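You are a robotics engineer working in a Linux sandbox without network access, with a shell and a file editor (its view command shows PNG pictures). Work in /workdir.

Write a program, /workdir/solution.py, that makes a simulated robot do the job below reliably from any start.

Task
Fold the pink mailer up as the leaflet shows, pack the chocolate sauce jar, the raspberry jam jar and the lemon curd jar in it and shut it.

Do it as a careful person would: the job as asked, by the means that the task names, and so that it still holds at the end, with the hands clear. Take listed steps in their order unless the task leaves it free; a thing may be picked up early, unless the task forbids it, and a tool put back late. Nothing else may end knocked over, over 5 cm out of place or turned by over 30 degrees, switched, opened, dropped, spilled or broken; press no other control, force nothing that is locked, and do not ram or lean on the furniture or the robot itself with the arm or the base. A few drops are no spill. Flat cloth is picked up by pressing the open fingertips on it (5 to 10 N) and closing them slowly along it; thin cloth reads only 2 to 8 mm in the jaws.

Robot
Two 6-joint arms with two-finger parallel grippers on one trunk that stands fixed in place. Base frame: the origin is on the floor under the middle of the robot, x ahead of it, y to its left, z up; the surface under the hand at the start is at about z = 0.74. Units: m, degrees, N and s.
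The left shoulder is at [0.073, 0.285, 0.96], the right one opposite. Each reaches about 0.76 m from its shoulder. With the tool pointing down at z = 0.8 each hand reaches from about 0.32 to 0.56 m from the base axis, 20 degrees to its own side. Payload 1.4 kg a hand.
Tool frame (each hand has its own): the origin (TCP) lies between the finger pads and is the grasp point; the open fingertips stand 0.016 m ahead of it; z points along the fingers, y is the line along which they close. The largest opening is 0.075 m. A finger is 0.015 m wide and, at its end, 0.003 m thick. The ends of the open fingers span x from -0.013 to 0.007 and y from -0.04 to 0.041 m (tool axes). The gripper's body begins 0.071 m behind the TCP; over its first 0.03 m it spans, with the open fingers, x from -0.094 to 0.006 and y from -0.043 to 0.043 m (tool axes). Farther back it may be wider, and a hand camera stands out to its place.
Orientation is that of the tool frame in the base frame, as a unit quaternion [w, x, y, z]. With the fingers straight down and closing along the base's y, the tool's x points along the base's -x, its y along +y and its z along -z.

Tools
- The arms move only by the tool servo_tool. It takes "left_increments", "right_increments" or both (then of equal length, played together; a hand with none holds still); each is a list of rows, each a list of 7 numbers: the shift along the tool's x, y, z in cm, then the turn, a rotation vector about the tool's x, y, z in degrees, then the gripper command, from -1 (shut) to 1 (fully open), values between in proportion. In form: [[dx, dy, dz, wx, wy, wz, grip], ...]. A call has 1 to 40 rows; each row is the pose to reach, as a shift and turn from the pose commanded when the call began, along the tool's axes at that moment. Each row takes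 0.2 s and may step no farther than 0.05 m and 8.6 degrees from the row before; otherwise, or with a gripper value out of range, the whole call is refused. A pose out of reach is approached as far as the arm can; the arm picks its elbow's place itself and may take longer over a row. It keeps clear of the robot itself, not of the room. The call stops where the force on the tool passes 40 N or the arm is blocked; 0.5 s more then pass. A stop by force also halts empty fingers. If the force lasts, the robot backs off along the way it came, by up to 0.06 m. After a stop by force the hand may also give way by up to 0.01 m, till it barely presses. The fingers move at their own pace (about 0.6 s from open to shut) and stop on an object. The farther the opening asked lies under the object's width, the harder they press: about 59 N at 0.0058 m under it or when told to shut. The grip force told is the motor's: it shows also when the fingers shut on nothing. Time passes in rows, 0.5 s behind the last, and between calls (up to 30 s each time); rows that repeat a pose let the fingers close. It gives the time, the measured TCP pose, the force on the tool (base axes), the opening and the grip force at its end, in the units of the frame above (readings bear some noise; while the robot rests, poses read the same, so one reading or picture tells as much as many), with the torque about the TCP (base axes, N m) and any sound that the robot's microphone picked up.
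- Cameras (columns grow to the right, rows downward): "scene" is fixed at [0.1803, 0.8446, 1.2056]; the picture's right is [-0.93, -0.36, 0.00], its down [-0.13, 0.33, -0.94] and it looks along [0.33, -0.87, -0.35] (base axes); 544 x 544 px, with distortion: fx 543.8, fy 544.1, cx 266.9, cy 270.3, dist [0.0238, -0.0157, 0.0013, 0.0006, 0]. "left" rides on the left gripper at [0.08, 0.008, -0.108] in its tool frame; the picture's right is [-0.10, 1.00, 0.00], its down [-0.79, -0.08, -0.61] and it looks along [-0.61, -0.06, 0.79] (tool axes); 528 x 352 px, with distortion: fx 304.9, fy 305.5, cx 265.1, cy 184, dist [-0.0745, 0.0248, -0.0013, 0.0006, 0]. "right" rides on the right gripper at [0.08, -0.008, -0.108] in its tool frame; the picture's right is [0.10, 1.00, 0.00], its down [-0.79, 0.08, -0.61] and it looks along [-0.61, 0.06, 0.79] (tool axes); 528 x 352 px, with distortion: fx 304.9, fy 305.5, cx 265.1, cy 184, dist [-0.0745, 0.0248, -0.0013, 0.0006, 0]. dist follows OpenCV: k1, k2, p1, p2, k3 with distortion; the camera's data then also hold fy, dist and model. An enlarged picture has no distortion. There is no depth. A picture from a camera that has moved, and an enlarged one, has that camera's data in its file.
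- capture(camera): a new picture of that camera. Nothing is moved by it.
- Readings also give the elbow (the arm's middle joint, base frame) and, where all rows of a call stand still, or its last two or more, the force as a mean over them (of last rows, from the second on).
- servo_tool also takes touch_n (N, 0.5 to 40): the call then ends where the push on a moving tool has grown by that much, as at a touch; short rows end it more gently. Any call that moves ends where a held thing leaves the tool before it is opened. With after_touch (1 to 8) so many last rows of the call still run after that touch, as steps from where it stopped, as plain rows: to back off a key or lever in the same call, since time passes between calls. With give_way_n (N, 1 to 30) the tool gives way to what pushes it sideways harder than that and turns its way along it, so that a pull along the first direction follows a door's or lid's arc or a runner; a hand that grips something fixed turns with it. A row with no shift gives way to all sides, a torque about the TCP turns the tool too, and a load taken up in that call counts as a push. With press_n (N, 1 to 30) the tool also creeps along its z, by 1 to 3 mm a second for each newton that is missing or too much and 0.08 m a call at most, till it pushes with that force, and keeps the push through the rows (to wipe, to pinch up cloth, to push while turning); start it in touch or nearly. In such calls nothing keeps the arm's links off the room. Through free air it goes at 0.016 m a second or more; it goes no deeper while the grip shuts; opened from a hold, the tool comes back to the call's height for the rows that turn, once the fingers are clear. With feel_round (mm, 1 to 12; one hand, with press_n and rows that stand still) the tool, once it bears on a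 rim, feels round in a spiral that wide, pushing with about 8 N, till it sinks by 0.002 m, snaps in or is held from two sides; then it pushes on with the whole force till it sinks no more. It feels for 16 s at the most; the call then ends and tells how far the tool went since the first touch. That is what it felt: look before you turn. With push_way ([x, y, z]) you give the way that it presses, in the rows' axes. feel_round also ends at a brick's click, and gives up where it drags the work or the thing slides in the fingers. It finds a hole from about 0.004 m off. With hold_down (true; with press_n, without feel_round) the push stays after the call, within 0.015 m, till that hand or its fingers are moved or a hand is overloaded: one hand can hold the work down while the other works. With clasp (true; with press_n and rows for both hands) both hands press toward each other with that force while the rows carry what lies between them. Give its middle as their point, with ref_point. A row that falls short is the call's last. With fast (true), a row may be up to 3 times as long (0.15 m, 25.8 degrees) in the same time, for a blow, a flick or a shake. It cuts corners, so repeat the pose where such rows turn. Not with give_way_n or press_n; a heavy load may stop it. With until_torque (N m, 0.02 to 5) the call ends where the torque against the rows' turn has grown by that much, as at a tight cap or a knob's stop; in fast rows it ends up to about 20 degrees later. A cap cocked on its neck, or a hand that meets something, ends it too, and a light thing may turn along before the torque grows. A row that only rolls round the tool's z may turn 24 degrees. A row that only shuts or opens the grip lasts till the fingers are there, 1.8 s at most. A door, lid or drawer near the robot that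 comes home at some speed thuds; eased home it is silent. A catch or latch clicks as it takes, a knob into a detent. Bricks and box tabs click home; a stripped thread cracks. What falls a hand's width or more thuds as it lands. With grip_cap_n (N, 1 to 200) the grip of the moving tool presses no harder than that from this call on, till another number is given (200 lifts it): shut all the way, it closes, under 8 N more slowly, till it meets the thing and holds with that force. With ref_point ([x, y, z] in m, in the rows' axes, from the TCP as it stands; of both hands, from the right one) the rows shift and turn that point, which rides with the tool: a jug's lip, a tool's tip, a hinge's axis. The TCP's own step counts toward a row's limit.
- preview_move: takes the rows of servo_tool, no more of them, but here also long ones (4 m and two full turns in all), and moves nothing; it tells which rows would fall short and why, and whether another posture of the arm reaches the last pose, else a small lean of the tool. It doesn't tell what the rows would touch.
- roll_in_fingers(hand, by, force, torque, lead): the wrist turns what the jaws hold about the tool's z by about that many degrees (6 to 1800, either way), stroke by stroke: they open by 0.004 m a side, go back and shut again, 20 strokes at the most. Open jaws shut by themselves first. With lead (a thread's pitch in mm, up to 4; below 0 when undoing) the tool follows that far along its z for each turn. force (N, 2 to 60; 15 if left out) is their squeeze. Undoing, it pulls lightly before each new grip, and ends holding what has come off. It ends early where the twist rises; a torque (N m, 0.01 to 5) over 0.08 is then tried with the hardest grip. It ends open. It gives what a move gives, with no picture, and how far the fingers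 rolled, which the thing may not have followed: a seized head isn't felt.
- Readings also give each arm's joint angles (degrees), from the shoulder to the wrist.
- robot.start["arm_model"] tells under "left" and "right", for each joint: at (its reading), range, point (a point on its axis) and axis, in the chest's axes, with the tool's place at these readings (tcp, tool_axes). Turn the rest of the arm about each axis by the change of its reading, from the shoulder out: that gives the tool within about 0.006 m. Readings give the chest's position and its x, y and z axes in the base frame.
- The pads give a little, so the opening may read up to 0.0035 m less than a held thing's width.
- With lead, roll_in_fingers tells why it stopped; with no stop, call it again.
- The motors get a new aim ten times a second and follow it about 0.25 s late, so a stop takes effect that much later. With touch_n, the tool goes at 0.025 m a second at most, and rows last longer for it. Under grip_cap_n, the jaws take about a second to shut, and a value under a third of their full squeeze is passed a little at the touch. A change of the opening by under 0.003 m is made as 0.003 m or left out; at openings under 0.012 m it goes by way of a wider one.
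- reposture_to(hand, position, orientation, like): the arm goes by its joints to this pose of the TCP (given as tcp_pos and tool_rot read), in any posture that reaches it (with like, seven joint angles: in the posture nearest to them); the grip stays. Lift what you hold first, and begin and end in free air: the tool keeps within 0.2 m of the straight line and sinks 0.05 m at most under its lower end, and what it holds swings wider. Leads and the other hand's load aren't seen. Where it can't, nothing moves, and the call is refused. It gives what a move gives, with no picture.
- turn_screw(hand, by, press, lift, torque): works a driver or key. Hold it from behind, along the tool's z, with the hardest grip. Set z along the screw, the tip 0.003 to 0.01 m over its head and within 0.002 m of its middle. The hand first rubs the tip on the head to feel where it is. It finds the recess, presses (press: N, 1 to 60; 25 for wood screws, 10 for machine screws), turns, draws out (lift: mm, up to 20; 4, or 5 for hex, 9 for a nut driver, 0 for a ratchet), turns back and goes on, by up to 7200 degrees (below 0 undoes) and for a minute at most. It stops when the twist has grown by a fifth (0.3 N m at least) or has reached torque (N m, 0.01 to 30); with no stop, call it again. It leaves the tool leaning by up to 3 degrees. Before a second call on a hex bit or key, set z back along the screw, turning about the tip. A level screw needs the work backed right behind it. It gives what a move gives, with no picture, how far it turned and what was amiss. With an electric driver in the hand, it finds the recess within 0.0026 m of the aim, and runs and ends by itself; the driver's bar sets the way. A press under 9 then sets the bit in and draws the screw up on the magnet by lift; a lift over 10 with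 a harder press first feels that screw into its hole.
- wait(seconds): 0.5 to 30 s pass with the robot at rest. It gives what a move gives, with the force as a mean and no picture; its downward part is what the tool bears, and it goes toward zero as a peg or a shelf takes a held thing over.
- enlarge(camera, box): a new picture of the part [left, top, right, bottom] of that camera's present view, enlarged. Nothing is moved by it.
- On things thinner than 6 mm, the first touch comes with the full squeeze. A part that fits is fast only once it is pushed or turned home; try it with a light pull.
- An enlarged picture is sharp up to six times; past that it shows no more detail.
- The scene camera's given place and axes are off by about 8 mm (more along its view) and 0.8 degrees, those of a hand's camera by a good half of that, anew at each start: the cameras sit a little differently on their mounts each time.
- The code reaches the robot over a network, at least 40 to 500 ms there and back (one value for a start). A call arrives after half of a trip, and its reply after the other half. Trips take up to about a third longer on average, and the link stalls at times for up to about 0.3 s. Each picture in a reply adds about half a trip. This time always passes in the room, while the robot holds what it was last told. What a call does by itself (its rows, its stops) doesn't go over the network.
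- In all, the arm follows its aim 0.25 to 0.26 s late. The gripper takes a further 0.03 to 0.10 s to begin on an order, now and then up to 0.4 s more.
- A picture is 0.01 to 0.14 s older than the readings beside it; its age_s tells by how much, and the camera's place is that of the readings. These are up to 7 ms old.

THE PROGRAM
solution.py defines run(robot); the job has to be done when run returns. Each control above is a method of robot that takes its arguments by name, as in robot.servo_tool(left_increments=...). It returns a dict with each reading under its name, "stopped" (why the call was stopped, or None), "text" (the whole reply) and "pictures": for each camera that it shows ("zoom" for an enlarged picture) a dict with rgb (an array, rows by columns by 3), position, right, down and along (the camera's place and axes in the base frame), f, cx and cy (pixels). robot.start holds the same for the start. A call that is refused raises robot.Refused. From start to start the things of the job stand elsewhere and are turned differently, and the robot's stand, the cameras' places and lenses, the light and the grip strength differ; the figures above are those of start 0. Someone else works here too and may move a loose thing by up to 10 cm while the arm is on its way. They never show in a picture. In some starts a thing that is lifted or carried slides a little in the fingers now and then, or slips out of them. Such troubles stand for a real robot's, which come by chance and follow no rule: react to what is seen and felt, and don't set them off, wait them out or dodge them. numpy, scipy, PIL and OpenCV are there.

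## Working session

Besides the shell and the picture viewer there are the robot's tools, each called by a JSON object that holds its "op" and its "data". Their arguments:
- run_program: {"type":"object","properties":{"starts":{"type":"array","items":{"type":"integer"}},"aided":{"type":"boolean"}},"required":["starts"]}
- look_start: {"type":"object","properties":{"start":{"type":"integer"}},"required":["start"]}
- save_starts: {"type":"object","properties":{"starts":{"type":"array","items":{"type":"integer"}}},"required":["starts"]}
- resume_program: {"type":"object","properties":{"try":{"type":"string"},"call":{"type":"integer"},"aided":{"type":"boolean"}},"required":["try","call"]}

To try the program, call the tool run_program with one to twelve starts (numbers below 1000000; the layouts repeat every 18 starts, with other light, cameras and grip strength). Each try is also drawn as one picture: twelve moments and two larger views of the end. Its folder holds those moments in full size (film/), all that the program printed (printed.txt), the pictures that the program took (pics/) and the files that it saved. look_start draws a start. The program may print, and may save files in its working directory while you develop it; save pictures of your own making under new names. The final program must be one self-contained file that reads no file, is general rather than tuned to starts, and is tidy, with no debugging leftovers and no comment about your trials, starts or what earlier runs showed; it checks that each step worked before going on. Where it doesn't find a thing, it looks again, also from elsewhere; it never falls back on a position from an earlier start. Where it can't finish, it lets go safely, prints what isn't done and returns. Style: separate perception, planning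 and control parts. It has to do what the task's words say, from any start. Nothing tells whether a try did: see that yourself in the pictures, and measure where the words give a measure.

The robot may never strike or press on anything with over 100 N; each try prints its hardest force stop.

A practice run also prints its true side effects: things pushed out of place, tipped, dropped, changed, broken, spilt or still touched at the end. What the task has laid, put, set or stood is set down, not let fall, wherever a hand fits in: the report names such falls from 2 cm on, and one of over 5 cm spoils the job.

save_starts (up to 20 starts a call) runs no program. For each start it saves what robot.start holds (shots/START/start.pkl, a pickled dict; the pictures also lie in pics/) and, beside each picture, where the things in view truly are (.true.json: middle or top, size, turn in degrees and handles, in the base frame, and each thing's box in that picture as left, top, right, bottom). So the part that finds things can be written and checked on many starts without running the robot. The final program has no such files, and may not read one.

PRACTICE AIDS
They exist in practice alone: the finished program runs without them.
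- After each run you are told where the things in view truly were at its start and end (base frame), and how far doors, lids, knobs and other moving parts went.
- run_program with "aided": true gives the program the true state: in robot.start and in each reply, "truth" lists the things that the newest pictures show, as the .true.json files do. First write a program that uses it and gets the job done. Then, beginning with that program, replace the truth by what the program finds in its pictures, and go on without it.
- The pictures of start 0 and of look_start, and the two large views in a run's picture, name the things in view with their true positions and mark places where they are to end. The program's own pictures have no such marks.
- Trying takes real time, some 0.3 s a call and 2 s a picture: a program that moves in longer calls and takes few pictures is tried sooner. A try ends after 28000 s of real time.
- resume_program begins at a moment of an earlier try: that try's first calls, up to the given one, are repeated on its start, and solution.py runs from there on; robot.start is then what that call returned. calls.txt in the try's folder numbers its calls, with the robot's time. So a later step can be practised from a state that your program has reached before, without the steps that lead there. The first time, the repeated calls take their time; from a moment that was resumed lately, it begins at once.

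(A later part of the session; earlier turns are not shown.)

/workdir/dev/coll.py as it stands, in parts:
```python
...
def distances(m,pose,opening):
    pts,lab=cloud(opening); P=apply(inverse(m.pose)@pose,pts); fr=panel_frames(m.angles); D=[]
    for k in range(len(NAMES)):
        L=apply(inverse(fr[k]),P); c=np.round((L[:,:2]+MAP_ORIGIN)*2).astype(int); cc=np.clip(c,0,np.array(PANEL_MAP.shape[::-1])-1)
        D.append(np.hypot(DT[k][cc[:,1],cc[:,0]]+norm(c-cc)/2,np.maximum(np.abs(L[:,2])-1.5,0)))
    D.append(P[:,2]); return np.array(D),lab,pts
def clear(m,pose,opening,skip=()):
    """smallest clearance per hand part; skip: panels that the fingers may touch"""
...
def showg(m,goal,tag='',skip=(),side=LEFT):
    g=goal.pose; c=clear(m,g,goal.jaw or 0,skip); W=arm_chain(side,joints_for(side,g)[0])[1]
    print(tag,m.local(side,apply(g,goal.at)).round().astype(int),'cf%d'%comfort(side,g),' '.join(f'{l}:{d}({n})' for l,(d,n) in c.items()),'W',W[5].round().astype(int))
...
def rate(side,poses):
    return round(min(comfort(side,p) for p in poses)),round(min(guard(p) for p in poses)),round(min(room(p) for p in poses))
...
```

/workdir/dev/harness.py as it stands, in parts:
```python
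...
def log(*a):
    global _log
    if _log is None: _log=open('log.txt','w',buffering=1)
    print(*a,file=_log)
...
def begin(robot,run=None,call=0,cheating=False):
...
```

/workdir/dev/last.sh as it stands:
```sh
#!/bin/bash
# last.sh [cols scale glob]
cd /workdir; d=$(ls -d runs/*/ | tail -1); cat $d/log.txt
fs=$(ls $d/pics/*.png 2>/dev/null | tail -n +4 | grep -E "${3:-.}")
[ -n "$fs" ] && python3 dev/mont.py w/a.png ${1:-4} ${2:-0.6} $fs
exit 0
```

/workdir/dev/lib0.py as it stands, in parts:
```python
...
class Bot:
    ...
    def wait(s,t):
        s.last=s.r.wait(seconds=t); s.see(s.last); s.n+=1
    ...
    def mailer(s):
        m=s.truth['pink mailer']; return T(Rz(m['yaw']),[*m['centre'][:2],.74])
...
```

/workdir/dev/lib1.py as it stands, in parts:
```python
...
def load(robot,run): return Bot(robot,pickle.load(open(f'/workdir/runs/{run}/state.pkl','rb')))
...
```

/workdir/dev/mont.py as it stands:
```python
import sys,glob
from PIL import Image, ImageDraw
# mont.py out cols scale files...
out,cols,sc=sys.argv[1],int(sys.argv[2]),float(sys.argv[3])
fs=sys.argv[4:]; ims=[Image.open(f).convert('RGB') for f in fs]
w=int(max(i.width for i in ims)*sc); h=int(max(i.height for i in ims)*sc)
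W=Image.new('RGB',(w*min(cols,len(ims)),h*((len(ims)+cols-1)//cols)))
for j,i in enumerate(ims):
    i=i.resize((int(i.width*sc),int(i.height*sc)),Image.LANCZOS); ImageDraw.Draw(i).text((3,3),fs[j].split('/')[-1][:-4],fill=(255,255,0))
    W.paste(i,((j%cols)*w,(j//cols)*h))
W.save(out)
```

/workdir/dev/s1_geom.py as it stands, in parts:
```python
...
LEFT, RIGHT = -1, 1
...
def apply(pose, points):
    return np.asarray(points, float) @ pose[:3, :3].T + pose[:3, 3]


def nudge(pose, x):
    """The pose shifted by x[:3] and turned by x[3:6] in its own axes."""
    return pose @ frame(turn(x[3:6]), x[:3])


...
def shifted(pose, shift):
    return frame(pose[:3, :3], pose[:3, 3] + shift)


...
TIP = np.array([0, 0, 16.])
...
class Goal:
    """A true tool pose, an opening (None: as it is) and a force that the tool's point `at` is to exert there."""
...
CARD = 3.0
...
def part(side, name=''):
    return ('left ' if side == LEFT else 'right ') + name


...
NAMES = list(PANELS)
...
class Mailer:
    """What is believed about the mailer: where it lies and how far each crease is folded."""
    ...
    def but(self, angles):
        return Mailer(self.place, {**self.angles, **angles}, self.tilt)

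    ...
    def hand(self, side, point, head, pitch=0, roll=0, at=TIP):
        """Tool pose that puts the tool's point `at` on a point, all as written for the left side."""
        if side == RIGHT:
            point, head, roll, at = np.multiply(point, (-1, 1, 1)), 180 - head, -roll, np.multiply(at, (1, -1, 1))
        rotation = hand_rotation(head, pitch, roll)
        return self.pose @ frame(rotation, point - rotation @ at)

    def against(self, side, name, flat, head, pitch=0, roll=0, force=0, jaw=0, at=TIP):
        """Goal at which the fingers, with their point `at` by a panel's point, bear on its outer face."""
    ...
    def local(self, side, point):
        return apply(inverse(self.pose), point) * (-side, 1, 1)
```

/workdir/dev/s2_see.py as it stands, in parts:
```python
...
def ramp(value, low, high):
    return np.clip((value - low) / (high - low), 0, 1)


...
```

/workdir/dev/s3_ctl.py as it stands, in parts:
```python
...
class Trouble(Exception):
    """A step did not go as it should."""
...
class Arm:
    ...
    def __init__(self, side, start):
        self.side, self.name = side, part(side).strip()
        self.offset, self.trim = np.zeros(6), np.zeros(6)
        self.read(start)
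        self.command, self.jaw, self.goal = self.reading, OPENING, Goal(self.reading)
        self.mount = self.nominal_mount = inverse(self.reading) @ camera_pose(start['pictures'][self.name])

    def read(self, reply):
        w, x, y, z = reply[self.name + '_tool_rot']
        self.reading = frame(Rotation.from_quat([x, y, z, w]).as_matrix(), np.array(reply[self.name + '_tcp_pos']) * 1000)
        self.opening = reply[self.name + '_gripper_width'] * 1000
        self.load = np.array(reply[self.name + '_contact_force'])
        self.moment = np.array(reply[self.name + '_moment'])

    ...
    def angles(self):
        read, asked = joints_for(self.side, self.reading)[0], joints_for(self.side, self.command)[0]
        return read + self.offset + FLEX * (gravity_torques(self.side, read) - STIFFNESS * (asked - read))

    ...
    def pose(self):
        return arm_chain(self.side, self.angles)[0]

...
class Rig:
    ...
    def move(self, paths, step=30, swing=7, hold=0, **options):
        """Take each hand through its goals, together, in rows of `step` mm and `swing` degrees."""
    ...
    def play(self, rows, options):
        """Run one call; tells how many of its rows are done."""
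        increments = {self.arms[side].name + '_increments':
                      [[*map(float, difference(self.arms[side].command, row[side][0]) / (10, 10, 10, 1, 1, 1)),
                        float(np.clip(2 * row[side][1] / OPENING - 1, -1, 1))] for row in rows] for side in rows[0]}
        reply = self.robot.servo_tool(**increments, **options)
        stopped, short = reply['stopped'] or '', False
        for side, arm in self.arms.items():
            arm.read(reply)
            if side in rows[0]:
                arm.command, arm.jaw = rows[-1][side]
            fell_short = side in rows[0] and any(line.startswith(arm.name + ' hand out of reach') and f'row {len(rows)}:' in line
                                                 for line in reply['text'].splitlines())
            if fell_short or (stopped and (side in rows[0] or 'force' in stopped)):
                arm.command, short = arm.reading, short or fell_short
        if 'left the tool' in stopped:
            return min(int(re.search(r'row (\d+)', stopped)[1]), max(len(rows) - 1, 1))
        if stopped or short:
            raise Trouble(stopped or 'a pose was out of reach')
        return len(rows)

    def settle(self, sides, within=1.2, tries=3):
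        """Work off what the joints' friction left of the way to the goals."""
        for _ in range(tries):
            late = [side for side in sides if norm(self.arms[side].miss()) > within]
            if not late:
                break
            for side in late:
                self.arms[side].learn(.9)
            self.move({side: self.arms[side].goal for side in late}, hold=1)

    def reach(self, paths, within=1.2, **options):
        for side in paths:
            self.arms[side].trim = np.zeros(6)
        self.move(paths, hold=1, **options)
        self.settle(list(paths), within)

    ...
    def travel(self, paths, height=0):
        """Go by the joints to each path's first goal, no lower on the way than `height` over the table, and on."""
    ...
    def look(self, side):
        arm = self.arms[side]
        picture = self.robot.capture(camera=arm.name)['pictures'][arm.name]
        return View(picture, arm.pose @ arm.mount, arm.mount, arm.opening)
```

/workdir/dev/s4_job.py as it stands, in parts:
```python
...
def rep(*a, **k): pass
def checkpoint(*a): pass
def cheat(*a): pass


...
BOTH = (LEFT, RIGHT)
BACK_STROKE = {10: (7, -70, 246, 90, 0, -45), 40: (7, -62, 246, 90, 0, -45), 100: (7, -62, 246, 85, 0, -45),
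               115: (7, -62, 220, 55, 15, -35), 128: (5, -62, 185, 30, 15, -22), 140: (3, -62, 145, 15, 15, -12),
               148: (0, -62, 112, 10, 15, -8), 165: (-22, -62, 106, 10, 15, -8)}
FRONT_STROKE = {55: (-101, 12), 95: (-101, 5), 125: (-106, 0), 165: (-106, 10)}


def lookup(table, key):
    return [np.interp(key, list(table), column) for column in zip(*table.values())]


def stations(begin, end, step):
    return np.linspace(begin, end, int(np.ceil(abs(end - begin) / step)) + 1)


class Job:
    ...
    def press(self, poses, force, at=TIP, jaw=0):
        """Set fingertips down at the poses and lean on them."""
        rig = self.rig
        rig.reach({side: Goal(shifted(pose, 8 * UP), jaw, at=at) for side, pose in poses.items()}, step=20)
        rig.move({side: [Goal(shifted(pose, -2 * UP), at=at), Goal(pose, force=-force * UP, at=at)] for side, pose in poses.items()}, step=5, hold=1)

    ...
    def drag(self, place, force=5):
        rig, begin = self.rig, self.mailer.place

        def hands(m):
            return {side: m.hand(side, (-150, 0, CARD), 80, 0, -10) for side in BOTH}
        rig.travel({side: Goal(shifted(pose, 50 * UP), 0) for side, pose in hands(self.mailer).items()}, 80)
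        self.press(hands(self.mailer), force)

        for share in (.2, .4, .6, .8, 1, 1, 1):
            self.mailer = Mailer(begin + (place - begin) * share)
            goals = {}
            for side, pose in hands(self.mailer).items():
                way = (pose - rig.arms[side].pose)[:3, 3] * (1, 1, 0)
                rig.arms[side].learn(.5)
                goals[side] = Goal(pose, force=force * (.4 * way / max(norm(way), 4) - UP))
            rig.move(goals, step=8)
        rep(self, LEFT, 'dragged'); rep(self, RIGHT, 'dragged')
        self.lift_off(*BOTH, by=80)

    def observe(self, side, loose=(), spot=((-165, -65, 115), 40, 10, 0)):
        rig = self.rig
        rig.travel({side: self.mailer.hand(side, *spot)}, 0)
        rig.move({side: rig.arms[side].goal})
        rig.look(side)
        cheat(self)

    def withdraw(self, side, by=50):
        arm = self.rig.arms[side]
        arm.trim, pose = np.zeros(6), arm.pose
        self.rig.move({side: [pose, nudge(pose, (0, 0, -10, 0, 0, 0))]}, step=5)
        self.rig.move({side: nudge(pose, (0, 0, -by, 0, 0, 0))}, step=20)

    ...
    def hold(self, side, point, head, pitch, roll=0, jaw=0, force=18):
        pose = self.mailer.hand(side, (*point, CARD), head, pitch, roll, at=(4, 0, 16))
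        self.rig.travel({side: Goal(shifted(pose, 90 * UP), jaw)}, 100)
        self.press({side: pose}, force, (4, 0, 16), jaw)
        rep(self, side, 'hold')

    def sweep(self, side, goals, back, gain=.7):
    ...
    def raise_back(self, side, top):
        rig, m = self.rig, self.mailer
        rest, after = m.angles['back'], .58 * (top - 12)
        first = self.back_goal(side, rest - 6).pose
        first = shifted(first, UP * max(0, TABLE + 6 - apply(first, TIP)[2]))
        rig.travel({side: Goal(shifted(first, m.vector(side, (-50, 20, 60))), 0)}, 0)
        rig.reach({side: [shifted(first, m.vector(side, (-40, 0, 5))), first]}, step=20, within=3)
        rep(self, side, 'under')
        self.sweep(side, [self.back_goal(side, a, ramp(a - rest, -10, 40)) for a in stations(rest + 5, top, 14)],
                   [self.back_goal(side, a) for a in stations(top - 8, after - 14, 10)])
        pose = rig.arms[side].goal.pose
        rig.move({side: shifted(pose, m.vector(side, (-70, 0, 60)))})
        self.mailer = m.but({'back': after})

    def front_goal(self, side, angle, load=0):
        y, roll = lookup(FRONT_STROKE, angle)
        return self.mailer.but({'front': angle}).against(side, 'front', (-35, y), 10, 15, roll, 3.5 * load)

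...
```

```bash
cd /workdir && dev/last.sh 3 0.8
```

```text
#190 hold l [-67 -12   8] miss [ 0 -2 -2] w50/0 F [-1  2 20] (317 -24 -109) lfe:-9 front:76 back:14 rfe:-9
#192 under r [-72 248   7] miss [ 2  1 -1] w0/41 F [ 0 -1  1] (317 -24 -109) lfe:-9 front:76 back:14 rfe:-9
#193 sweep r [-70 244  25] miss [3 3 8] w0/40 F [ 0  2 -2] (318 -23 -109) lfe:-9 front:76 back:18 rfe:-9
#195 sweep r [-63 207 119] miss [ 1 -2  4] w0/40 F [-1  1 -1] (323 -22 -106) lfe:-9 front:76 back:39 lid:9 rfe:-9
#197 sweep r [-63 121 183] miss [ 1 -2 -2] w0/41 F [-1  4  0] (327 -21 -104) lfe:-9 front:76 back:71 lid:8 rfe:-9
#198 sweep r [-61 120 185] miss [-1 -1 -4] w0/41 F [-2  1  1] (327 -21 -104) lfe:-9 front:76 back:71 lid:8 rfe:-9 tuck:2
#199 sprung r [-67 247  31] miss [-1  1 -1] w0/41 F [-1  0  1] (327 -21 -104) lfe:-9 front:76 back:31 rfe:-9
== CK 205 back 70 t=378.3 (327 -21 -104) lfe:-9 front:76 back:31 rfe:-9
   believed [ 331.5  -20.6 -104. ] front:76 back:31 lfe:-9 rfe:-9
#211 hold l [-219    1    6] miss [ 2 -1 -1] w70/0 F [ 1  2 20] (327 -21 -104) lfe:-9 front:76 back:31 rfe:-9
#214 under r [-66 246  48] miss [ 0 -1 -1] w0/40 F [1 0 1] (327 -21 -104) lfe:-9 front:76 back:31 rfe:-9
#215 sweep r [-63 231  80] miss [0 1 7] w0/41 F [0 1 0] (327 -21 -104) lfe:-9 front:76 back:34 rfe:-9
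#217 sweep r [-62 145 171] miss [0 0 0] w0/40 F [-1  2  0] (327 -21 -104 tilt4) low:2 lfe:-9 front:76 back:60 lid:6 rfe:-9
#219 sweep r [-62  44 191] miss [ 0  0 -1] w0/41 F [1 2 0] (326 -21 -104) lfe:-9 front:76 back:90 lid:8 rfe:-9
#221 sweep r [-62 -20 137] miss [ 0 -1 -3] w0/40 F [ 0 -1  1] (326 -21 -104) lfe:-9 front:76 back:104 lid:8 rfe:-9
#223 sweep r [-64 -17  54] miss [  2  23 -16] w0/41 F [-1  1 10] (326 -21 -104) lfe:-9 lbe:-6 front:76 back:140 lid:16 rbe:-6 rfe:-9
#225 sweep r [-67 -26  44] miss [  5  36 -22] w0/40 F [-2 -8 32] (326 -21 -104) lfe:-9 lbe:-24 front:63 back:148 lid:16 rbe:-24 rfe:-9
#226 sprung r [-62 128 176] miss [0 1 1] w0/41 F [ 0  2 -1] (326 -21 -104) lfe:-9 lbe:-11 front:63 back:83 lid:6 rbe:-11 rfe:-9
== CK 230 back 160 t=425.5 (326 -21 -104) lfe:-9 lbe:-11 front:63 back:83 lid:6 rbe:-11 rfe:-9
   believed [ 330.5  -20.6 -104. ] front:63 back:83 lid:6 lfe:-9 lbe:-11 rfe:-9 rbe:-11
#232  > right hand OOR: row 2 (row 2: the arm would meet the robot's body; short by 0.005 m and 0.0 degrees)
#233  > right hand OOR: row 1 (row 1: the arm would meet the robot's body; short by 0.017 m and 2.0 degrees)
#234  > right hand OOR: row 1 (row 1: the arm would meet the robot's body; short by 0.006 m and 0.0 degrees)
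#236 sweep r [-39 -83  62] miss [  4  -3 -25] w0/41 F [ 0 -1  1] (326 -21 -104) lfe:-9 lbe:-11 front:74 back:83 lid:6 rbe:-11 rfe:-9
#238 sweep r [-30 -41  72] miss [ -5 -12 -25] w0/42 F [-3 -2  1] (326 -21 -104) lfe:-9 lbe:-11 front:81 back:83 lid:6 rbe:-11 rfe:-9
#240 sweep r [-31 -27  62] miss [ -4   0 -21] w0/40 F [-1 -1 -1] (326 -21 -104) lfe:-9 lbe:-11 front:81 back:83 lid:6 rbe:-11 rfe:-9
#242 sweep r [-40 -21  38] miss [  5  11 -18] w0/40 F [-1  1  0] (326 -21 -104) lfe:-9 lbe:-11 front:81 back:83 lid:6 rbe:-11 rfe:-9
#243 sweep r [-43 -18  36] miss [  8   8 -17] w0/40 F [0 0 0] (326 -21 -104) lfe:-9 lbe:-11 front:81 back:82 lid:6 rbe:-11 rfe:-9
#244 sprung r [-39 -84  86] miss [  4   3 -45] w0/40 F [1 0 0] (326 -21 -104) lfe:-9 lbe:-11 front:81 back:82 lid:6 rbe:-11 rfe:-9
== CK 248 front 162 t=448.0 (326 -21 -104) lfe:-9 lbe:-11 front:81 back:82 lid:6 rbe:-11 rfe:-9
   believed [ 330.5  -20.6 -104. ] front:81 back:82 lid:6 lfe:-9 lbe:-11 rfe:-9 rbe:-11
```

```bash
cd /workdir
cat > w/t1.py <<'E'
import sys; sys.path.insert(0,'/workdir/dev')
from harness import *
from coll import *
m=Mailer((375,0,-90),{'front':82,'back':83,'lid':3})
for a,head,pitch,roll in ((-28,0,35,8),(0,0,35,5),(45,0,38,0),(90,0,40,0),(120,0,35,0),(145,0,30,0)):
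    mm=m.but({'left front ear':a}); g=mm.against(LEFT,'front ear',(-138,-96),head,pitch,roll)
    showg(mm,g,str(a),skip=['left front ear']); print('     ',rate(LEFT,[g.pose]))
print()
for a,head,pitch,roll in ((-28,60,22,-38),(-28,0,52,0),(0,60,22,-38),(0,30,42,-25),(0,0,52,0),(30,30,40,-20),(30,0,50,0),(60,0,45,8),(90,0,40,15),(120,0,35,20),(145,0,30,25)):
    mm=m.but({'left back ear':a}); g=mm.against(LEFT,'back ear',(-138,96),head,pitch,roll)
    showg(mm,g,str(a),skip=['left back ear']); print('     ',rate(LEFT,[g.pose]))
E
python3 w/t1.py
```

```text
-28 [-128  -89   37] cf23 tip:34(front) finger:31(front) body:78(left front ear) cam:70(table) W [261 197 950]
      (23, 68, 295)
0 [-138  -68   40] cf30 tip:34(front) finger:31(front) body:83(left front ear) cam:74(table) W [292 207 954]
      (30, 96, 271)
45 [-132  -41   44] cf41 tip:34(front) finger:34(front) body:66(left wing) cam:72(table) W [334 210 954]
      (42, 136, 236)
90 [-105  -24   46] cf46 tip:35(front) finger:35(front) body:48(left wing) cam:69(table) W [351 189 954]
      (46, 153, 220)
120 [-87 -26  46] cf49 tip:31(front) finger:30(front) body:49(left wing) cam:79(left inner wall) W [349 155 960]
      (49, 151, 223)
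145 [-72 -36  44] cf51 tip:22(front) finger:20(front) body:59(left wing) cam:91(left inner wall) W [339 125 964]
      (52, 141, 233)

-28 [-128   90   37] cf35 tip:34(table) finger:19(left wing) body:12(left wing) cam:64(left wing) W [498 240 923]
      (35, 203, 47)
-28 [-127   92   37] cf36 tip:33(table) finger:0(left wing) body:5(left wing) cam:28(table) W [467 243 924]
      (37, 269, 97)
0 [-138   71   40] cf41 tip:35(left outer wall) finger:20(left wing) body:16(left wing) cam:74(left wing) W [479 251 926]
      (41, 183, 67)
0 [-138   71   39] cf41 tip:33(left wing) finger:12(left wing) body:10(left wing) cam:46(table) W [462 250 929]
      (42, 203, 90)
0 [-138   68   40] cf36 tip:31(left wing) finger:0(left wing) body:16(left wing) cam:31(table) W [443 255 927]
      (37, 245, 121)
30 [-135   46   43] cf46 tip:31(left wing) finger:0(left wing) body:8(left wing) cam:57(table) W [429 236 940]
      (47, 178, 124)
30 [-136   48   42] cf38 tip:31(left wing) finger:0(left wing) body:13(left wing) cam:39(table) W [423 248 933]
      (39, 225, 143)
60 [-125   32   44] cf45 tip:35(back) finger:23(left wing) body:9(left wing) cam:51(table) W [385 222 943]
      (46, 189, 171)
90 [-105   24   45] cf42 tip:34(back) finger:34(left wing) body:22(left wing) cam:62(table) W [355 189 948]
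      (43, 163, 189)
120 [-85  26  45] cf41 tip:31(back) finger:33(back) body:23(left wing) cam:69(left inner wall) W [342 154 949]
      (42, 147, 191)
145 [-71  36  44] cf43 tip:21(back) finger:23(back) body:22(left wing) cam:61(left wing) W [335 124 947]
      (43, 139, 181)
```

```bash
cd /workdir && cat > w/t1.py <<'E'
import sys; sys.path.insert(0,'/workdir/dev')
from harness import *
from coll import *
m=Mailer((375,0,-90),{'front':82,'back':83,'lid':3})
for head,pitch,roll in ((150,-30,-18),(135,-25,-28),(160,-33,-8),(120,-15,-38)):
  print(head,pitch,roll)
  for a in (-28,0,30,60,90,120,145):
    mm=m.but({'left back ear':a}); g=mm.against(LEFT,'back ear',(-138,96),head,pitch,roll)
    c=clear(mm,g.pose,0,['left back ear'])
    print('  ',a,mm.local(LEFT,apply(g.pose,TIP)).round(),rate(LEFT,[g.pose]),c['finger'],c['body'],c['cam'])
E
python3 w/t1.py
```

```text
150 -30 -18
   -28 [-128.   89.   37.] (35, 235, 49) (30, 'left wing') (34, 'left wing') (22, 'left wing')
   0 [-138.   70.   40.] (41, 217, 69) (25, 'left wing') (33, 'left wing') (34, 'left wing')
   30 [-136.   48.   42.] (48, 195, 91) (15, 'left wing') (20, 'left wing') (51, 'left wing')
   60 [-124.   32.   44.] (54, 178, 108) (17, 'left wing') (5, 'left wing') (54, 'left wing')
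   90 [-106.   24.   45.] (52, 170, 117) (15, 'left wing') (0, 'left wing') (46, 'left wing')
   120 [-85.  26.  45.] (48, 173, 114) (3, 'left wing') (0, 'left wing') (35, 'left wing')
   145 [-71.  36.  44.] (46, 183, 104) (0, 'left wing') (0, 'left wing') (23, 'left wing')
135 -25 -28
   -28 [-127.   90.   37.] (33, 217, 42) (30, 'left wing') (34, 'left wing') (29, 'left wing')
   0 [-138.   71.   40.] (40, 197, 63) (21, 'left wing') (27, 'left wing') (49, 'left wing')
   30 [-136.   48.   42.] (47, 175, 86) (16, 'left wing') (14, 'left wing') (63, 'left wing')
   60 [-124.   32.   44.] (51, 158, 103) (18, 'left wing') (9, 'left wing') (59, 'left wing')
   90 [-106.   24.   45.] (52, 150, 111) (10, 'left wing') (0, 'left wing') (51, 'left wing')
   120 [-84.  27.  45.] (52, 153, 108) (0, 'left wing') (0, 'left wing') (38, 'left wing')
   145 [-73.  34.  44.] (51, 160, 100) (0, 'left wing') (0, 'left wing') (30, 'left wing')
160 -33 -8
   -28 [-129.   87.   37.] (33, 260, 57) (29, 'left wing') (33, 'left wing') (22, 'tuck')
   0 [-138.   69.   40.] (39, 242, 76) (28, 'left wing') (35, 'left wing') (28, 'left wing')
   30 [-136.   48.   42.] (46, 221, 97) (18, 'left wing') (27, 'left wing') (34, 'left wing')
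   60 [-124.   32.   44.] (44, 205, 114) (12, 'left wing') (11, 'left wing') (43, 'left wing')
   90 [-106.   24.   45.] (41, 196, 123) (13, 'left wing') (0, 'left wing') (40, 'left wing')
   120 [-86.  26.  45.] (37, 199, 121) (5, 'left wing') (0, 'left wing') (27, 'left wing')
   145 [-71.  36.  44.] (35, 209, 110) (0, 'left wing') (0, 'left wing') (15, 'left wing')
120 -15 -38
   -28 [-126.   92.   37.] (38, 201, 49) (25, 'left wing') (27, 'left wing') (46, 'left wing')
   0 [-138.   71.   40.] (44, 179, 71) (19, 'left wing') (18, 'left wing') (67, 'left wing')
   30 [-136.   48.   42.] (48, 156, 95) (23, 'left wing') (20, 'left wing') (72, 'left wing')
   60 [-125.   32.   44.] (49, 140, 112) (20, 'left wing') (15, 'left wing') (70, 'left wing')
   90 [-105.   24.   45.] (49, 132, 120) (8, 'left wing') (0, 'left wing') (62, 'left wing')
   120 [-84.  27.  45.] (50, 135, 117) (0, 'left wing') (0, 'left wing') (50, 'left wing')
   145 [-74.  33.  44.] (51, 141, 111) (0, 'left wing') (0, 'left wing') (42, 'left wing')
```

```bash
cd /workdir && python3 - <<'E'
s=open('dev/s4_job.py').read()
s=s.replace("""BACK_STROKE = {10: (7, -70, 246, 90, 0, -45), 40: (7, -62, 246, 90, 0, -45), 100: (7, -62, 246, 85, 0, -45),
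               115: (7, -62, 220, 55, 15, -35), 128: (5, -62, 185, 30, 15, -22), 140: (3, -62, 145, 15, 15, -12),
               148: (0, -62, 112, 10, 15, -8), 165: (-22, -62, 106, 10, 15, -8)}
""","""BACK_STROKE = {10: (7, -70, 246, 90, 0, -45), 40: (7, -62, 246, 90, 0, -45), 100: (7, -62, 246, 85, 0, -45),
               108: (7, -62, 238, 45, 18, -32), 111: (5, -62, 190, 15, 15, -20), 113: (3, -62, 140, 10, 15, -18),
               115: (0, -62, 104, 10, 15, -16), 150: (0, -62, 106, 10, 15, -5), 165: (-22, -62, 106, 10, 15, -5)}
EAR_STROKES = {'front ear': {-28: (-96, 0, 35, 8), 45: (-96, 0, 38, 0), 90: (-96, 0, 40, 0), 145: (-96, 0, 30, 0)},
               'back ear': {0: (96, 150, -30, -18), 45: (96, 150, -22, -32), 90: (96, 150, -12, -38), 145: (96, 150, -8, -40)}}
""")
s=s.replace("return {side: m.hand(side, (-150, 0, CARD), 80, 0, -10) for side in BOTH}","return {side: m.hand(side, (-200, 0, CARD), 20, 25, 0, at=(4, 0, 16)) for side in BOTH}")
s=s.replace("self.press(hands(self.mailer), force)","self.press(hands(self.mailer), force, (4, 0, 16))")
s=s.replace("self.mailer = Mailer(begin + (place - begin) * share)\n","self.mailer = Mailer(begin + (place - begin) * share, self.mailer.angles)\n")
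s=s.replace(".58 * (top - 12)","sprung(top)")
s=s.replace("def stations(","def sprung(angle):\n    return .63 * (angle - 18)\n\n\ndef stations(")
s+='''
    def ear_goal(self, side, name, angle, load=0):
        y, head, pitch, roll = lookup(EAR_STROKES[name], angle)
        return self.mailer.but({part(side, name): angle}).against(side, name, (-138, y), head, pitch, roll, 1.5 * load)

    def fold_ear(self, side, name, top=140):
        rig, m = self.rig, self.mailer
        rest, after = m.angles[part(side, name)], sprung(top)
        first = self.ear_goal(side, name, rest - 20).pose
        rig.travel({side: Goal(nudge(first, (0, 0, -70, 0, 0, 0)), 0)}, 0)
        rig.reach({side: first}, step=20, within=2.5)
        rep(self, side, 'by ' + name)
        self.sweep(side, [self.ear_goal(side, name, a, ramp(a - rest, -10, 20)) for a in stations(rest + 5, top, 20)],
                   [self.ear_goal(side, name, a) for a in stations(top - 10, after - 15, 15)])
        self.withdraw(side, 60)
        self.mailer = m.but({part(side, name): after})
'''
open('dev/s4_job.py','w').write(s)
s=open('dev/s3_ctl.py').read()
a=s.index("            fell_short = "); b=s.index("    def settle(")
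s=s[:a]+'''            if stopped and (side in rows[0] or 'force' in stopped):
                arm.command = arm.reading
            elif arm.name + ' hand out of reach' in reply['text']:
                arm.astray = short = True
        if 'left the tool' in stopped:
            return min(int(re.search(r'row (\\d+)', stopped)[1]), max(len(rows) - 1, 1))
        if stopped or short:
            raise Trouble(stopped or 'a pose was out of reach')
        return len(rows)

    def anchor(self, side, pose):
        """Command an absolute pose, after the robot has cut a move short by an unknown amount."""
        arm = self.arms[side]
        x, y, z, w = map(float, Rotation.from_matrix(pose[:3, :3]).as_quat())
        arm.read(self.robot.reposture_to(hand=arm.name, position=(pose[:3, 3] / 1000).tolist(), orientation=[w, x, y, z]))
        arm.command, arm.astray = pose, False

'''+s[b:]
s=s.replace("self.offset, self.trim = np.zeros(6), np.zeros(6)","self.offset, self.trim, self.astray = np.zeros(6), np.zeros(6), False")
open('dev/s3_ctl.py','w').write(s)
E
cat > w/t1.py <<'E'
import sys; sys.path.insert(0,'/workdir/dev')
from harness import *
from coll import *
job,_,_=pickle.load(open('runs/035_start9/ck_248.pkl','rb'))
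job.mailer=m=Mailer((375,0,-90),{'front':82,'back':83,'lid':3})
for a in (-28,0,30,60,90,120,145):
    mm=m.but({'left back ear':a}); g=job.ear_goal(LEFT,'back ear',a)
    c=clear(mm,g.pose,0,['left back ear'])
    print('  ',a,mm.local(LEFT,apply(g.pose,TIP)).round(),rate(LEFT,[g.pose]),c['finger'],c['body'],c['cam'])
E
python3 w/t1.py
cat > solution.py <<'E'
import sys; sys.path.insert(0,'/workdir/dev')
from harness import *
@guarded
def run(robot):
    job=begin(robot,'035_start9',248,True); cheat(job); rig=job.rig
    for a in rig.arms.values(): a.astray=False
    rig.anchor(RIGHT,rig.arms[RIGHT].reading); rig.move({RIGHT:rig.arms[RIGHT].goal},hold=1); rep(job,RIGHT,'anchored')
    job.withdraw(LEFT,60)
    job.drag(np.array([378,0,-90])); job.observe(RIGHT); checkpoint(job,'moved')
    job.hold(LEFT,(-200,0),0,32,0,70,16)
    job.fold_ear(RIGHT,'front ear'); job.fold_ear(RIGHT,'back ear'); job.withdraw(LEFT,60); job.observe(RIGHT); checkpoint(job,'right ears')
    job.hold(RIGHT,(-200,0),0,32,0,70,16)
    job.fold_ear(LEFT,'front ear'); job.fold_ear(LEFT,'back ear'); job.withdraw(RIGHT,60); job.observe(LEFT); checkpoint(job,'left ears')
E
```

```text
   -28 [-128.   89.   37.] (35, 235, 49) (30, 'left wing') (34, 'left wing') (22, 'left wing')
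   0 [-138.   70.   40.] (41, 217, 69) (25, 'left wing') (33, 'left wing') (34, 'left wing')
   30 [-136.   48.   42.] (54, 168, 108) (20, 'left wing') (18, 'left wing') (67, 'left wing')
   60 [-125.   32.   44.] (45, 130, 143) (34, 'left wing') (29, 'left wing') (82, 'left wing')
   90 [-106.   24.   45.] (36, 108, 169) (36, 'left wing') (32, 'left wing') (75, 'left front ear')
   120 [-85.  26.  45.] (36, 107, 172) (26, 'left wing') (20, 'left wing') (69, 'front')
   145 [-71.  37.  44.] (35, 115, 166) (12, 'left wing') (5, 'left wing') (63, 'front')
```

{"op": "resume_program", "data": {"try": "035_start9", "call": 248, "aided": true}}

```text
start 9: the program ran to its end; ended at 526 s after 52 calls; force stops 1, the hardest at 40 N; side effects: mailer right dust is still touched; mailer right back ear is still touched; picture: runs/036_start9/film.png
truly, at the start (base frame, m): pink mailer middle [0.32, 0.003, 0.741], turned -96.0 degrees; chocolate sauce jar middle [0.465, -0.246, 0.759], turned 82.0 degrees; pink mailer inside top [0.324, 0.003, 0.743], turned -96.0 degrees; raspberry jam jar middle [0.472, 0.331, 0.759], turned -133.0 degrees; lemon curd jar middle [0.571, -0.195, 0.759], turned -107.0 degrees; pink mailer left outer wall middle [0.333, 0.137, 0.741], turned to -0.0 degrees (shut 90.0, open 0.0); pink mailer left wall top middle [0.337, 0.172, 0.741], turned to 0.0 degrees (shut 90.0, open 0.0); pink mailer left front ear middle [0.246, 0.136, 0.741], turned to -0.0 degrees (shut 90.0, open 0.0); pink mailer left inner wall middle [0.341, 0.206, 0.741], turned to 0.0 degrees (shut 90.0, open 0.0); pink mailer left back ear middle [0.419, 0.119, 0.741], turned to 0.0 degrees (shut 90.0, open 0.0); pink mailer front wall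 middle [0.232, 0.012, 0.741], turned to 0.0 degrees (shut 90.0, open 0.0); pink mailer back wall middle [0.407, -0.006, 0.741], turned to -0.0 degrees (shut 90.0, open 0.0); pink mailer left lid wing middle [0.505, 0.1, 0.741], turned to 0.0 degrees (shut 90.0, open 0.0); pink mailer right inner wall middle [0.299, -0.2, 0.741], turned to 0.0 degrees (shut 90.0, open 0.0); pink mailer lid middle [0.493, -0.015, 0.741], turned to -0.0 degrees (shut 90.0, open 0.0); pink mailer right wall top middle [0.302, -0.166, 0.741], turned to 0.0 degrees (shut 90.0, open 0.0)
truly, at the end (base frame, m): pink mailer middle [0.356, 0.008, 0.741], turned -96.0 degrees; chocolate sauce jar middle [0.485, -0.338, 0.759], turned 82.0 degrees; pink mailer inside top [0.36, 0.007, 0.743], turned -96.0 degrees; raspberry jam jar middle [0.472, 0.331, 0.759], turned -133.0 degrees; pink mailer left inner wall middle [0.376, 0.211, 0.742], turned to 0.4 degrees (shut 90.0, open 0.0); pink mailer right back ear middle [0.388, -0.116, 0.773], turned to 37.0 degrees (shut 90.0, open 0.0); pink mailer left wall top middle [0.373, 0.177, 0.742], turned to -0.5 degrees (shut 90.0, open 0.0); pink mailer left outer wall middle [0.369, 0.142, 0.742], turned to 0.4 degrees (shut 90.0, open 0.0); pink mailer right lid wing middle [0.41, -0.114, 0.859], turned to -1.4 degrees (shut 90.0, open 0.0); pink mailer right outer wall middle [0.343, -0.127, 0.742], turned to 0.1 degrees (shut 90.0, open 0.0); pink mailer left front ear middle [0.304, 0.138, 0.771], turned to -8.1 degrees (shut 90.0, open 0.0); pink mailer right wall top middle [0.339, -0.162, 0.742], turned to 0.7 degrees (shut 90.0, open 0.0); pink mailer left back ear middle [0.432, 0.125, 0.771], turned to -10.6 degrees (shut 90.0, open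 0.0); pink mailer right inner wall middle [0.336, -0.196, 0.743], turned to 0.9 degrees (shut 90.0, open 0.0); pink mailer back wall middle [0.415, 0.002, 0.773], turned to 84.3 degrees (shut 90.0, open 0.0); pink mailer right front ear middle [0.283, -0.111, 0.771], turned to 2.0 degrees (shut 90.0, open 0.0)
truly, parts that move: pink mailer left outer wall turns from 90 (shut) to 0 (open) degrees: -0 at the start, -0.3 to 4.5 on the way, 0.4 at the end; pink mailer left wall top turns from 90 (shut) to 0 (open) degrees: 0 at the start, -0.5 to 1.1 on the way, -0.5 at the end; pink mailer left front ear turns from 90 (shut) to 0 (open) degrees: -0 at the start, -8.8 to -0 on the way, -8.1 at the end; pink mailer left inner wall turns from 90 (shut) to 0 (open) degrees: 0 at the start, 0 to 0.8 on the way, 0.4 at the end; pink mailer left back ear turns from 90 (shut) to 0 (open) degrees: 0 at the start, -24.1 to 0.4 on the way, -10.6 at the end; pink mailer front wall turns from 90 (shut) to 0 (open) degrees: 0 at the start, 0 to 128.9 on the way, 96.8 at the end; pink mailer back wall turns from 90 (shut) to 0 (open) degrees: -0 at the start, -0 to 148 on the way, 84.3 at the end; pink mailer left lid wing turns from 90 (shut) to 0 (open) degrees: 0 at the start, 0 to 0.7 on the way, -0 at the end
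```

```bash
cd /workdir && dev/last.sh 3 0.8
```

```text
#250 anchored r [-163  -65  113] miss [-2  0  2] w0/40 F [1 1 0] (326 -21 -104) lfe:-9 lbe:-11 front:81 back:82 lid:6 rbe:-11 rfe:-9
#265 dragged l [-196    1    5] miss [-1  0  0] w0/38 F [-1  0  6] (363 -8 -93) lfe:-9 lbe:-11 front:81 back:82 lid:6 rbe:-11 rfe:-9
#265 dragged r [-195   14    5] miss [ -2 -13  -1] w0/41 F [0 3 6] (363 -8 -93) lfe:-9 lbe:-11 front:81 back:82 lid:6 rbe:-11 rfe:-9
== CK 270 moved t=481.6 (362 -9 -93) lfe:-9 lbe:-11 front:81 back:82 lid:6 rbe:-11 rfe:-9
   believed [366.5  -8.6 -93. ] front:81 back:82 lid:6 lfe:-9 lbe:-11 rfe:-9 rbe:-11
#274 hold l [-198    2    6] miss [ 1 -2 -1] w70/0 F [-1  1 19] (362 -9 -93) lfe:-9 lbe:-11 front:81 back:82 lid:6 rbe:-11 rfe:-9
#276 by front ear r [-128  -90   38] miss [ 0  0 -2] w0/40 F [-1  0  0] (362 -9 -93) lfe:-9 lbe:-11 front:80 back:82 lid:6 rbe:-11 rfe:-9
#277 sweep r [-135  -71   39] miss [-2 -1  0] w0/40 F [ 1 -2  0] (362 -9 -93) lfe:-9 lbe:-11 front:84 back:82 lid:6 rbe:-11 rfe:3
#279 sweep r [-137  -53   41] miss [0 4 2] w0/40 F [ 0 -2  0] (362 -9 -93) lfe:-9 lbe:-11 front:97 back:82 lid:6 rbe:-11 rfe:14
#281 sweep r [-125  -40   43] miss [ 5 10  3] w0/40 F [-2 -3  1] (365 -9 -93) lfe:-9 lbe:-11 front:113 back:82 riw:2 lid:6 rwt:2 rbe:-11 row:-6 rfe:16
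#283 sweep r [-91 -26  47] miss [-5  1  0] w0/40 F [-2 -2  0] (368 -9 -92) lfe:-9 lbe:-11 front:129 back:82 lid:6 rbe:-11
#285 sweep r [-69 -27  48] miss [-6 -7 -3] w0/40 F [-2 -1  3] (368 -9 -92) lfe:-9 lbe:-11 front:127 back:74 lid:6 rbe:-11
#286 sweep r [-69 -28  48] miss [-6 -6 -3] w0/41 F [0 0 1] (368 -9 -92) lfe:-9 lbe:-11 front:125 back:74 lid:6 rbe:-11
#287 sprung r [-120  -41   47] miss [-5  8 -2] w0/41 F [ 0 -2  0] (368 -9 -92) lfe:-9 lbe:-11 front:109 back:74 lid:6 rbe:-11 rfe:5
#291 by back ear r [-126   92   38] miss [ 0 -1 -1] w0/40 F [0 0 0] (368 -9 -92) lfe:-9 lbe:-11 front:97 back:74 lid:6 rbe:-11 rfe:2
#292 sweep r [-134   72   38] miss [-3  2  1] w0/41 F [0 3 0] (368 -9 -92) lfe:-9 lbe:-11 front:97 back:74 lid:6 rfe:2
#294 sweep r [-137   50   43] miss [ 1 -2  0] w0/41 F [ 0  3 -2] (366 -9 -93) lfe:-9 lbe:-11 front:97 back:74 lid:6 rbe:16 rfe:2
#296 sweep r [-122   37   46] miss [ 2 -8 -1] w0/40 F [-1  2 -1] (366 -9 -93) lfe:-9 lbe:-11 front:97 back:74 lid:6 rbe:50 row:-3 rfe:2
#298 sweep r [-112   44   48] miss [ 15 -20  -2] w0/40 F [-7  4  0] (364 -8 -93 tilt5) low:4 lfe:-8 lbe:-11 front:97 back:74 lid:6 rbe:59 row:-5 rfe:2
#300 STOP stopped in row 2 (left hand): the force on the tool passed its limit at 40 N (the readings are from after the stop); the commanded pose is now the measured one
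FAILED "/workdir/dev/s3_ctl.py", line 80, in move
    rows = rows[self.play(rows[:40], options):]
                ~~~~~~~~~^^^^^^^^^^^^^^^^^^^^
  File "/workdir/dev/s3_ctl.py", line 109, in play
    raise Trouble(stopped or 'a pose was out of reach')
s3_ctl.Trouble: stopped in row 2 (left hand): the force on the tool passed its limit at 40 N (the readings are from after the stop); the commanded pose is now the measured one
```

```bash
cd /workdir && cat > solution.py <<'E'
import sys; sys.path.insert(0,'/workdir/dev')
from harness import *
@guarded
def run(robot):
    job=begin(robot,'036_start9',270,True); cheat(job); rig=job.rig; R=RIGHT
    job.hold(LEFT,(-200,0),0,32,0,70,16)
    first=job.front_goal(R,62).pose
    rig.travel({R:Goal(shifted(first,60*UP),0)},120); rig.reach({R:first})
    rig.look(R)
    def ang(): return round(rig.robot.ang['front'],1)
    for top,dwell in ((100,0),(115,0),(115,0),(115,0),(115,25),(130,0),(130,0),(130,0),(100,0),(130,25)):
        rig.move({R:[job.front_goal(R,a,.5) for a in stations(80,top,10)]},step=10,hold=1); a1=ang(); f=rig.arms[R].load.copy()
        if dwell: rig.robot.wait(seconds=dwell)
        a2=ang()
        rig.move({R:[job.front_goal(R,a) for a in stations(top,62,6)]},step=5,hold=1); a3=ang()
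        rig.robot.wait(seconds=5)
        log(top,dwell,a1,a2,'->',a3,ang(),f,rig.robot.last['time'])
E
```

```text
(no output)
```

{"op": "resume_program", "data": {"try": "036_start9", "call": 270, "aided": true}}

```text
start 9: the program ran to its end; ended at 687 s after 43 calls; force stops 0; side effects: mailer left inner is still touched; picture: runs/037_start9/film.png
truly, at the start (base frame, m): pink mailer middle [0.32, 0.003, 0.741], turned -96.0 degrees; chocolate sauce jar middle [0.465, -0.246, 0.759], turned 82.0 degrees; pink mailer inside top [0.324, 0.003, 0.743], turned -96.0 degrees; raspberry jam jar middle [0.472, 0.331, 0.759], turned -133.0 degrees; lemon curd jar middle [0.571, -0.195, 0.759], turned -107.0 degrees; pink mailer left outer wall middle [0.333, 0.137, 0.741], turned to -0.0 degrees (shut 90.0, open 0.0); pink mailer left wall top middle [0.337, 0.172, 0.741], turned to 0.0 degrees (shut 90.0, open 0.0); pink mailer left front ear middle [0.246, 0.136, 0.741], turned to -0.0 degrees (shut 90.0, open 0.0); pink mailer left inner wall middle [0.341, 0.206, 0.741], turned to 0.0 degrees (shut 90.0, open 0.0); pink mailer left back ear middle [0.419, 0.119, 0.741], turned to 0.0 degrees (shut 90.0, open 0.0); pink mailer front wall middle [0.232, 0.012, 0.741], turned to 0.0 degrees (shut 90.0, open 0.0); pink mailer back wall middle [0.407, -0.006, 0.741], turned to -0.0 degrees (shut 90.0, open 0.0); pink mailer left lid wing middle [0.505, 0.1, 0.741], turned to 0.0 degrees (shut 90.0, open 0.0); pink mailer right inner wall middle [0.299, -0.2, 0.741], turned to 0.0 degrees (shut 90.0, open 0.0); pink mailer lid middle [0.493, -0.015, 0.741], turned to -0.0 degrees (shut 90.0, open 0.0); pink mailer right wall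 top middle [0.302, -0.166, 0.741], turned to 0.0 degrees (shut 90.0, open 0.0)
truly, at the end (base frame, m): pink mailer middle [0.365, -0.009, 0.742], turned -93.0 degrees; chocolate sauce jar middle [0.485, -0.338, 0.759], turned 82.0 degrees; pink mailer inside top [0.369, -0.009, 0.743], turned -93.0 degrees; raspberry jam jar middle [0.472, 0.331, 0.759], turned -133.0 degrees; lemon curd jar middle [0.555, -0.311, 0.759], turned -107.0 degrees; pink mailer left inner wall middle [0.375, 0.195, 0.741], turned to 0.5 degrees (shut 90.0, open 0.0); pink mailer left wall top middle [0.373, 0.161, 0.741], turned to -0.5 degrees (shut 90.0, open 0.0); pink mailer front wall middle [0.304, -0.006, 0.772], turned to 80.9 degrees (shut 90.0, open 0.0); pink mailer left outer wall middle [0.371, 0.126, 0.742], turned to -0.0 degrees (shut 90.0, open 0.0); pink mailer right front ear middle [0.294, -0.13, 0.771], turned to -8.5 degrees (shut 90.0, open 0.0); pink mailer left front ear middle [0.306, 0.119, 0.771], turned to -8.5 degrees (shut 90.0, open 0.0); pink mailer left back ear middle [0.44, 0.113, 0.769], turned to -10.5 degrees (shut 90.0, open 0.0); pink mailer right outer wall middle [0.359, -0.144, 0.742], turned to 0.0 degrees (shut 90.0, open 0.0); pink mailer left lid wing middle [0.455, 0.103, 0.856], turned to -0.0 degrees (shut 90.0, open 0.0); pink mailer back wall middle [0.43, -0.012, 0.772], turned to 73.7 degrees (shut 90.0, open 0.0); pink mailer right wall top middle [0.357, -0.178, 0.742], turned to -0.1 degrees (shut 90.0, open 0.0)
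truly, parts that move: pink mailer left outer wall turns from 90 (shut) to 0 (open) degrees: -0 at the start, -0.1 to 0.1 on the way, -0 at the end; pink mailer left wall top turns from 90 (shut) to 0 (open) degrees: 0 at the start, -0.5 to 0 on the way, -0.5 at the end; pink mailer left front ear turns from 90 (shut) to 0 (open) degrees: -0 at the start, -8.7 to -0 on the way, -8.5 at the end; pink mailer left inner wall turns from 90 (shut) to 0 (open) degrees: 0 at the start, 0 to 0.6 on the way, 0.5 at the end; pink mailer left back ear turns from 90 (shut) to 0 (open) degrees: 0 at the start, -10.6 to 0 on the way, -10.5 at the end; pink mailer front wall turns from 90 (shut) to 0 (open) degrees: 0 at the start, 0 to 128.8 on the way, 80.9 at the end; pink mailer back wall turns from 90 (shut) to 0 (open) degrees: -0 at the start, -0 to 73.8 on the way, 73.7 at the end; pink mailer left lid wing turns from 90 (shut) to 0 (open) degrees: 0 at the start, 0 to 0 on the way, -0 at the end
```

```bash
cd /workdir && dev/last.sh 3 0.8
```

```text
#276 hold l [-196    4    6] miss [ 0 -4 -1] w70/0 F [ 0  1 17] (362 -9 -93) lfe:-9 lbe:-11 front:81 back:82 lid:6 rbe:-11 rfe:-9
100 0 108.2 108.2 -> 80.9 80.9 [-1.9 -0.7  0.1] 511.1
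115 0 117.3 117.3 -> 80.9 80.9 [-3.  -1.1  0.3] 524.3
115 0 118.6 118.6 -> 80.9 80.9 [-3.  -0.7 -0.5] 537.6
115 0 118.3 118.3 -> 80.9 80.9 [-1.9 -1.5  0.4] 550.8
115 25 117.3 117.3 -> 80.9 80.9 [-2.1 -0.5 -0.1] 589.8
130 0 126.8 126.8 -> 80.9 80.9 [-3.   0.3  1.3] 604.4
130 0 127.0 127.0 -> 80.9 80.9 [-3.5 -0.3  1.2] 619.1
130 0 128.8 128.8 -> 80.9 80.9 [-3.1  0.   1.8] 633.7
100 0 105.0 105.0 -> 80.9 80.9 [-1.9 -0.3  0.7] 646.2
130 25 128.7 128.7 -> 80.9 80.9 [-2.5  0.2  0.5] 686.5
```

```bash
cd /workdir
python3 - <<'E'
s=open('dev/s4_job.py').read()
a=s.index("EAR_STROKES ="); b=s.index("FRONT_STROKE =")
s=s[:a]+"""EAR_STROKES = {'front ear': {0: (-71, 140, -5, -22), 45: (-76, 140, -15, -20), 90: (-86, 140, -20, -12), 145: (-90, 140, -22, 8)},
               'back ear': {0: (71, 145, -32, -10), 45: (76, 145, -28, -20), 90: (86, 145, -15, -35), 145: (90, 145, -8, -38)}}
"""+s[b:]
s=s.replace("(-138, y), head, pitch, roll, 1.5 * load)","(-141, y), head, pitch, roll, 1.3 * load)")
open('dev/s4_job.py','w').write(s)
E
cat > w/t1.py <<'E'
import sys; sys.path.insert(0,'/workdir/dev')
from harness import *
from coll import *
job,_,_=pickle.load(open('runs/035_start9/ck_248.pkl','rb'))
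job.mailer=m=Mailer((370,0,-90),{'front':80,'back':78,'lid':5})
for n in ('front ear','back ear'):
  for a in (-30,0,30,60,90,120,145):
    mm=m.but({'left '+n:a}); g=job.ear_goal(LEFT,n,a)
    c=clear(mm,g.pose,0,['left '+n]); D,lab,pts=distances(mm,g.pose,0); d=D[NAMES.index('left '+n)]
    print('  ',a,mm.local(LEFT,apply(g.pose,TIP)).round(),rate(LEFT,[g.pose]),c['tip'],c['finger'],c['body'],c['cam'],'ear gap high %.0f'%d[pts[:,2]<-8].min())
E
python3 w/t1.py
```

```text
   -30 [-120. -105.    8.] (19, 1, 271) (6, 'table') (13, 'table') (48, 'left front ear') (99, 'left front ear') ear gap high 0
   0 [-141.  -71.   14.] (26, 30, 239) (12, 'table') (19, 'left outer wall') (54, 'left front ear') (97, 'left front ear') ear gap high 2
   30 [-138.  -44.   22.] (37, 68, 200) (17, 'left outer wall') (23, 'left outer wall') (61, 'left front ear') (94, 'left front ear') ear gap high 1
   60 [-125.  -28.   30.] (49, 97, 174) (25, 'left outer wall') (30, 'left outer wall') (44, 'left wing') (98, 'left front ear') ear gap high 4
   90 [-106.  -21.   38.] (54, 119, 160) (33, 'left outer wall') (37, 'front') (19, 'left wing') (85, 'left wing') ear gap high 11
   120 [-85. -24.  39.] (44, 139, 151) (33, 'front') (22, 'left wing') (0, 'left wing') (68, 'left wing') ear gap high 13
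   145 [-70. -34.  39.] (33, 148, 152) (23, 'front') (16, 'left wing') (0, 'left wing') (61, 'left wing') ear gap high 14
   -30 [-126.   95.    8.] (20, 258, 23) (6, 'table') (8, 'table') (24, 'table') (0, 'left wing') ear gap high 0
   0 [-141.   68.   14.] (29, 231, 52) (11, 'table') (14, 'table') (30, 'table') (13, 'left wing') ear gap high 2
   30 [-139.   46.   22.] (45, 191, 85) (16, 'left outer wall') (20, 'left outer wall') (15, 'left wing') (52, 'left wing') ear gap high 6
   60 [-126.   30.   31.] (56, 149, 120) (25, 'left outer wall') (29, 'left outer wall') (19, 'left wing') (70, 'left wing') ear gap high 9
   90 [-106.   23.   39.] (42, 111, 155) (34, 'left outer wall') (36, 'left wing') (28, 'left wing') (75, 'left front ear') ear gap high 14
   120 [-83.  26.  40.] (40, 107, 162) (31, 'back') (23, 'left wing') (14, 'left wing') (68, 'front') ear gap high 16
   145 [-68.  38.  40.] (40, 114, 158) (21, 'back') (9, 'left wing') (1, 'left wing') (62, 'front') ear gap high 14
```

```bash
cd /workdir && cat > w/t1.py <<'E'
import sys; sys.path.insert(0,'/workdir/dev')
from harness import *
from coll import *
import coll
m=Mailer((365,0,-90),{'front':80,'back':78,'lid':5})
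def score(n,a,y,h,p,r):
    mm=m.but({'left '+n:a}); g=mm.against(LEFT,n,(-141,y),h,p,r)
    D,lab,pts=distances(mm,g.pose,0); k=NAMES.index('left '+n); d=D[k][pts[:,2]<-8].min(); D[k,lab<2]=99
    rt=rate(LEFT,[g.pose])
    return min(D[:,pts[:,2]<-8].min(),rt[0],rt[1],rt[2],(12+2.5*d) if a<70 else 99),round(d)
for n,s,heads in (('front ear',-1,(0,)),('back ear',1,(100,125,150))):
  for h in heads:
    out=[]
    for a,y in ((-22,72),(10,72),(45,77),(90,86),(135,90)):
        b=max((score(n,a,s*y,h,p,r),p,r) for p in (range(20,51,10) if h==0 else range(-36,1,9)) for r in (range(-20,31,10) if h==0 else range(-45,1,9)))
        out.append('%d: %.0f/%d p%d r%d'%(a,*b[0],b[1],b[2]))
    print(n,h,' | '.join(out),flush=True)
E
time python3 w/t1.py
```

```text
front ear 0 -22: 13/1 p20 r0 | 10: 16/2 p30 r20 | 45: 24/5 p40 r0 | 90: 40/10 p40 r0 | 135: 33/12 p20 r-10
back ear 100 -22: 15/1 p-18 r-45 | 10: 24/5 p-18 r-45 | 45: 27/8 p0 r-45 | 90: 0/15 p0 r-45 | 135: 0/4 p0 r0
back ear 125 -22: 15/1 p-27 r-27 | 10: 22/4 p-18 r-45 | 45: 31/9 p-18 r-45 | 90: 30/14 p0 r-45 | 135: 0/14 p0 r-45
back ear 150 -22: 13/0 p-18 r-45 | 10: 19/3 p-27 r-27 | 45: 29/7 p-18 r-45 | 90: 33/12 p-9 r-36 | 135: 24/18 p-9 r-45
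real	0m9.900s
user	0m9.648s
sys	0m0.333s
```

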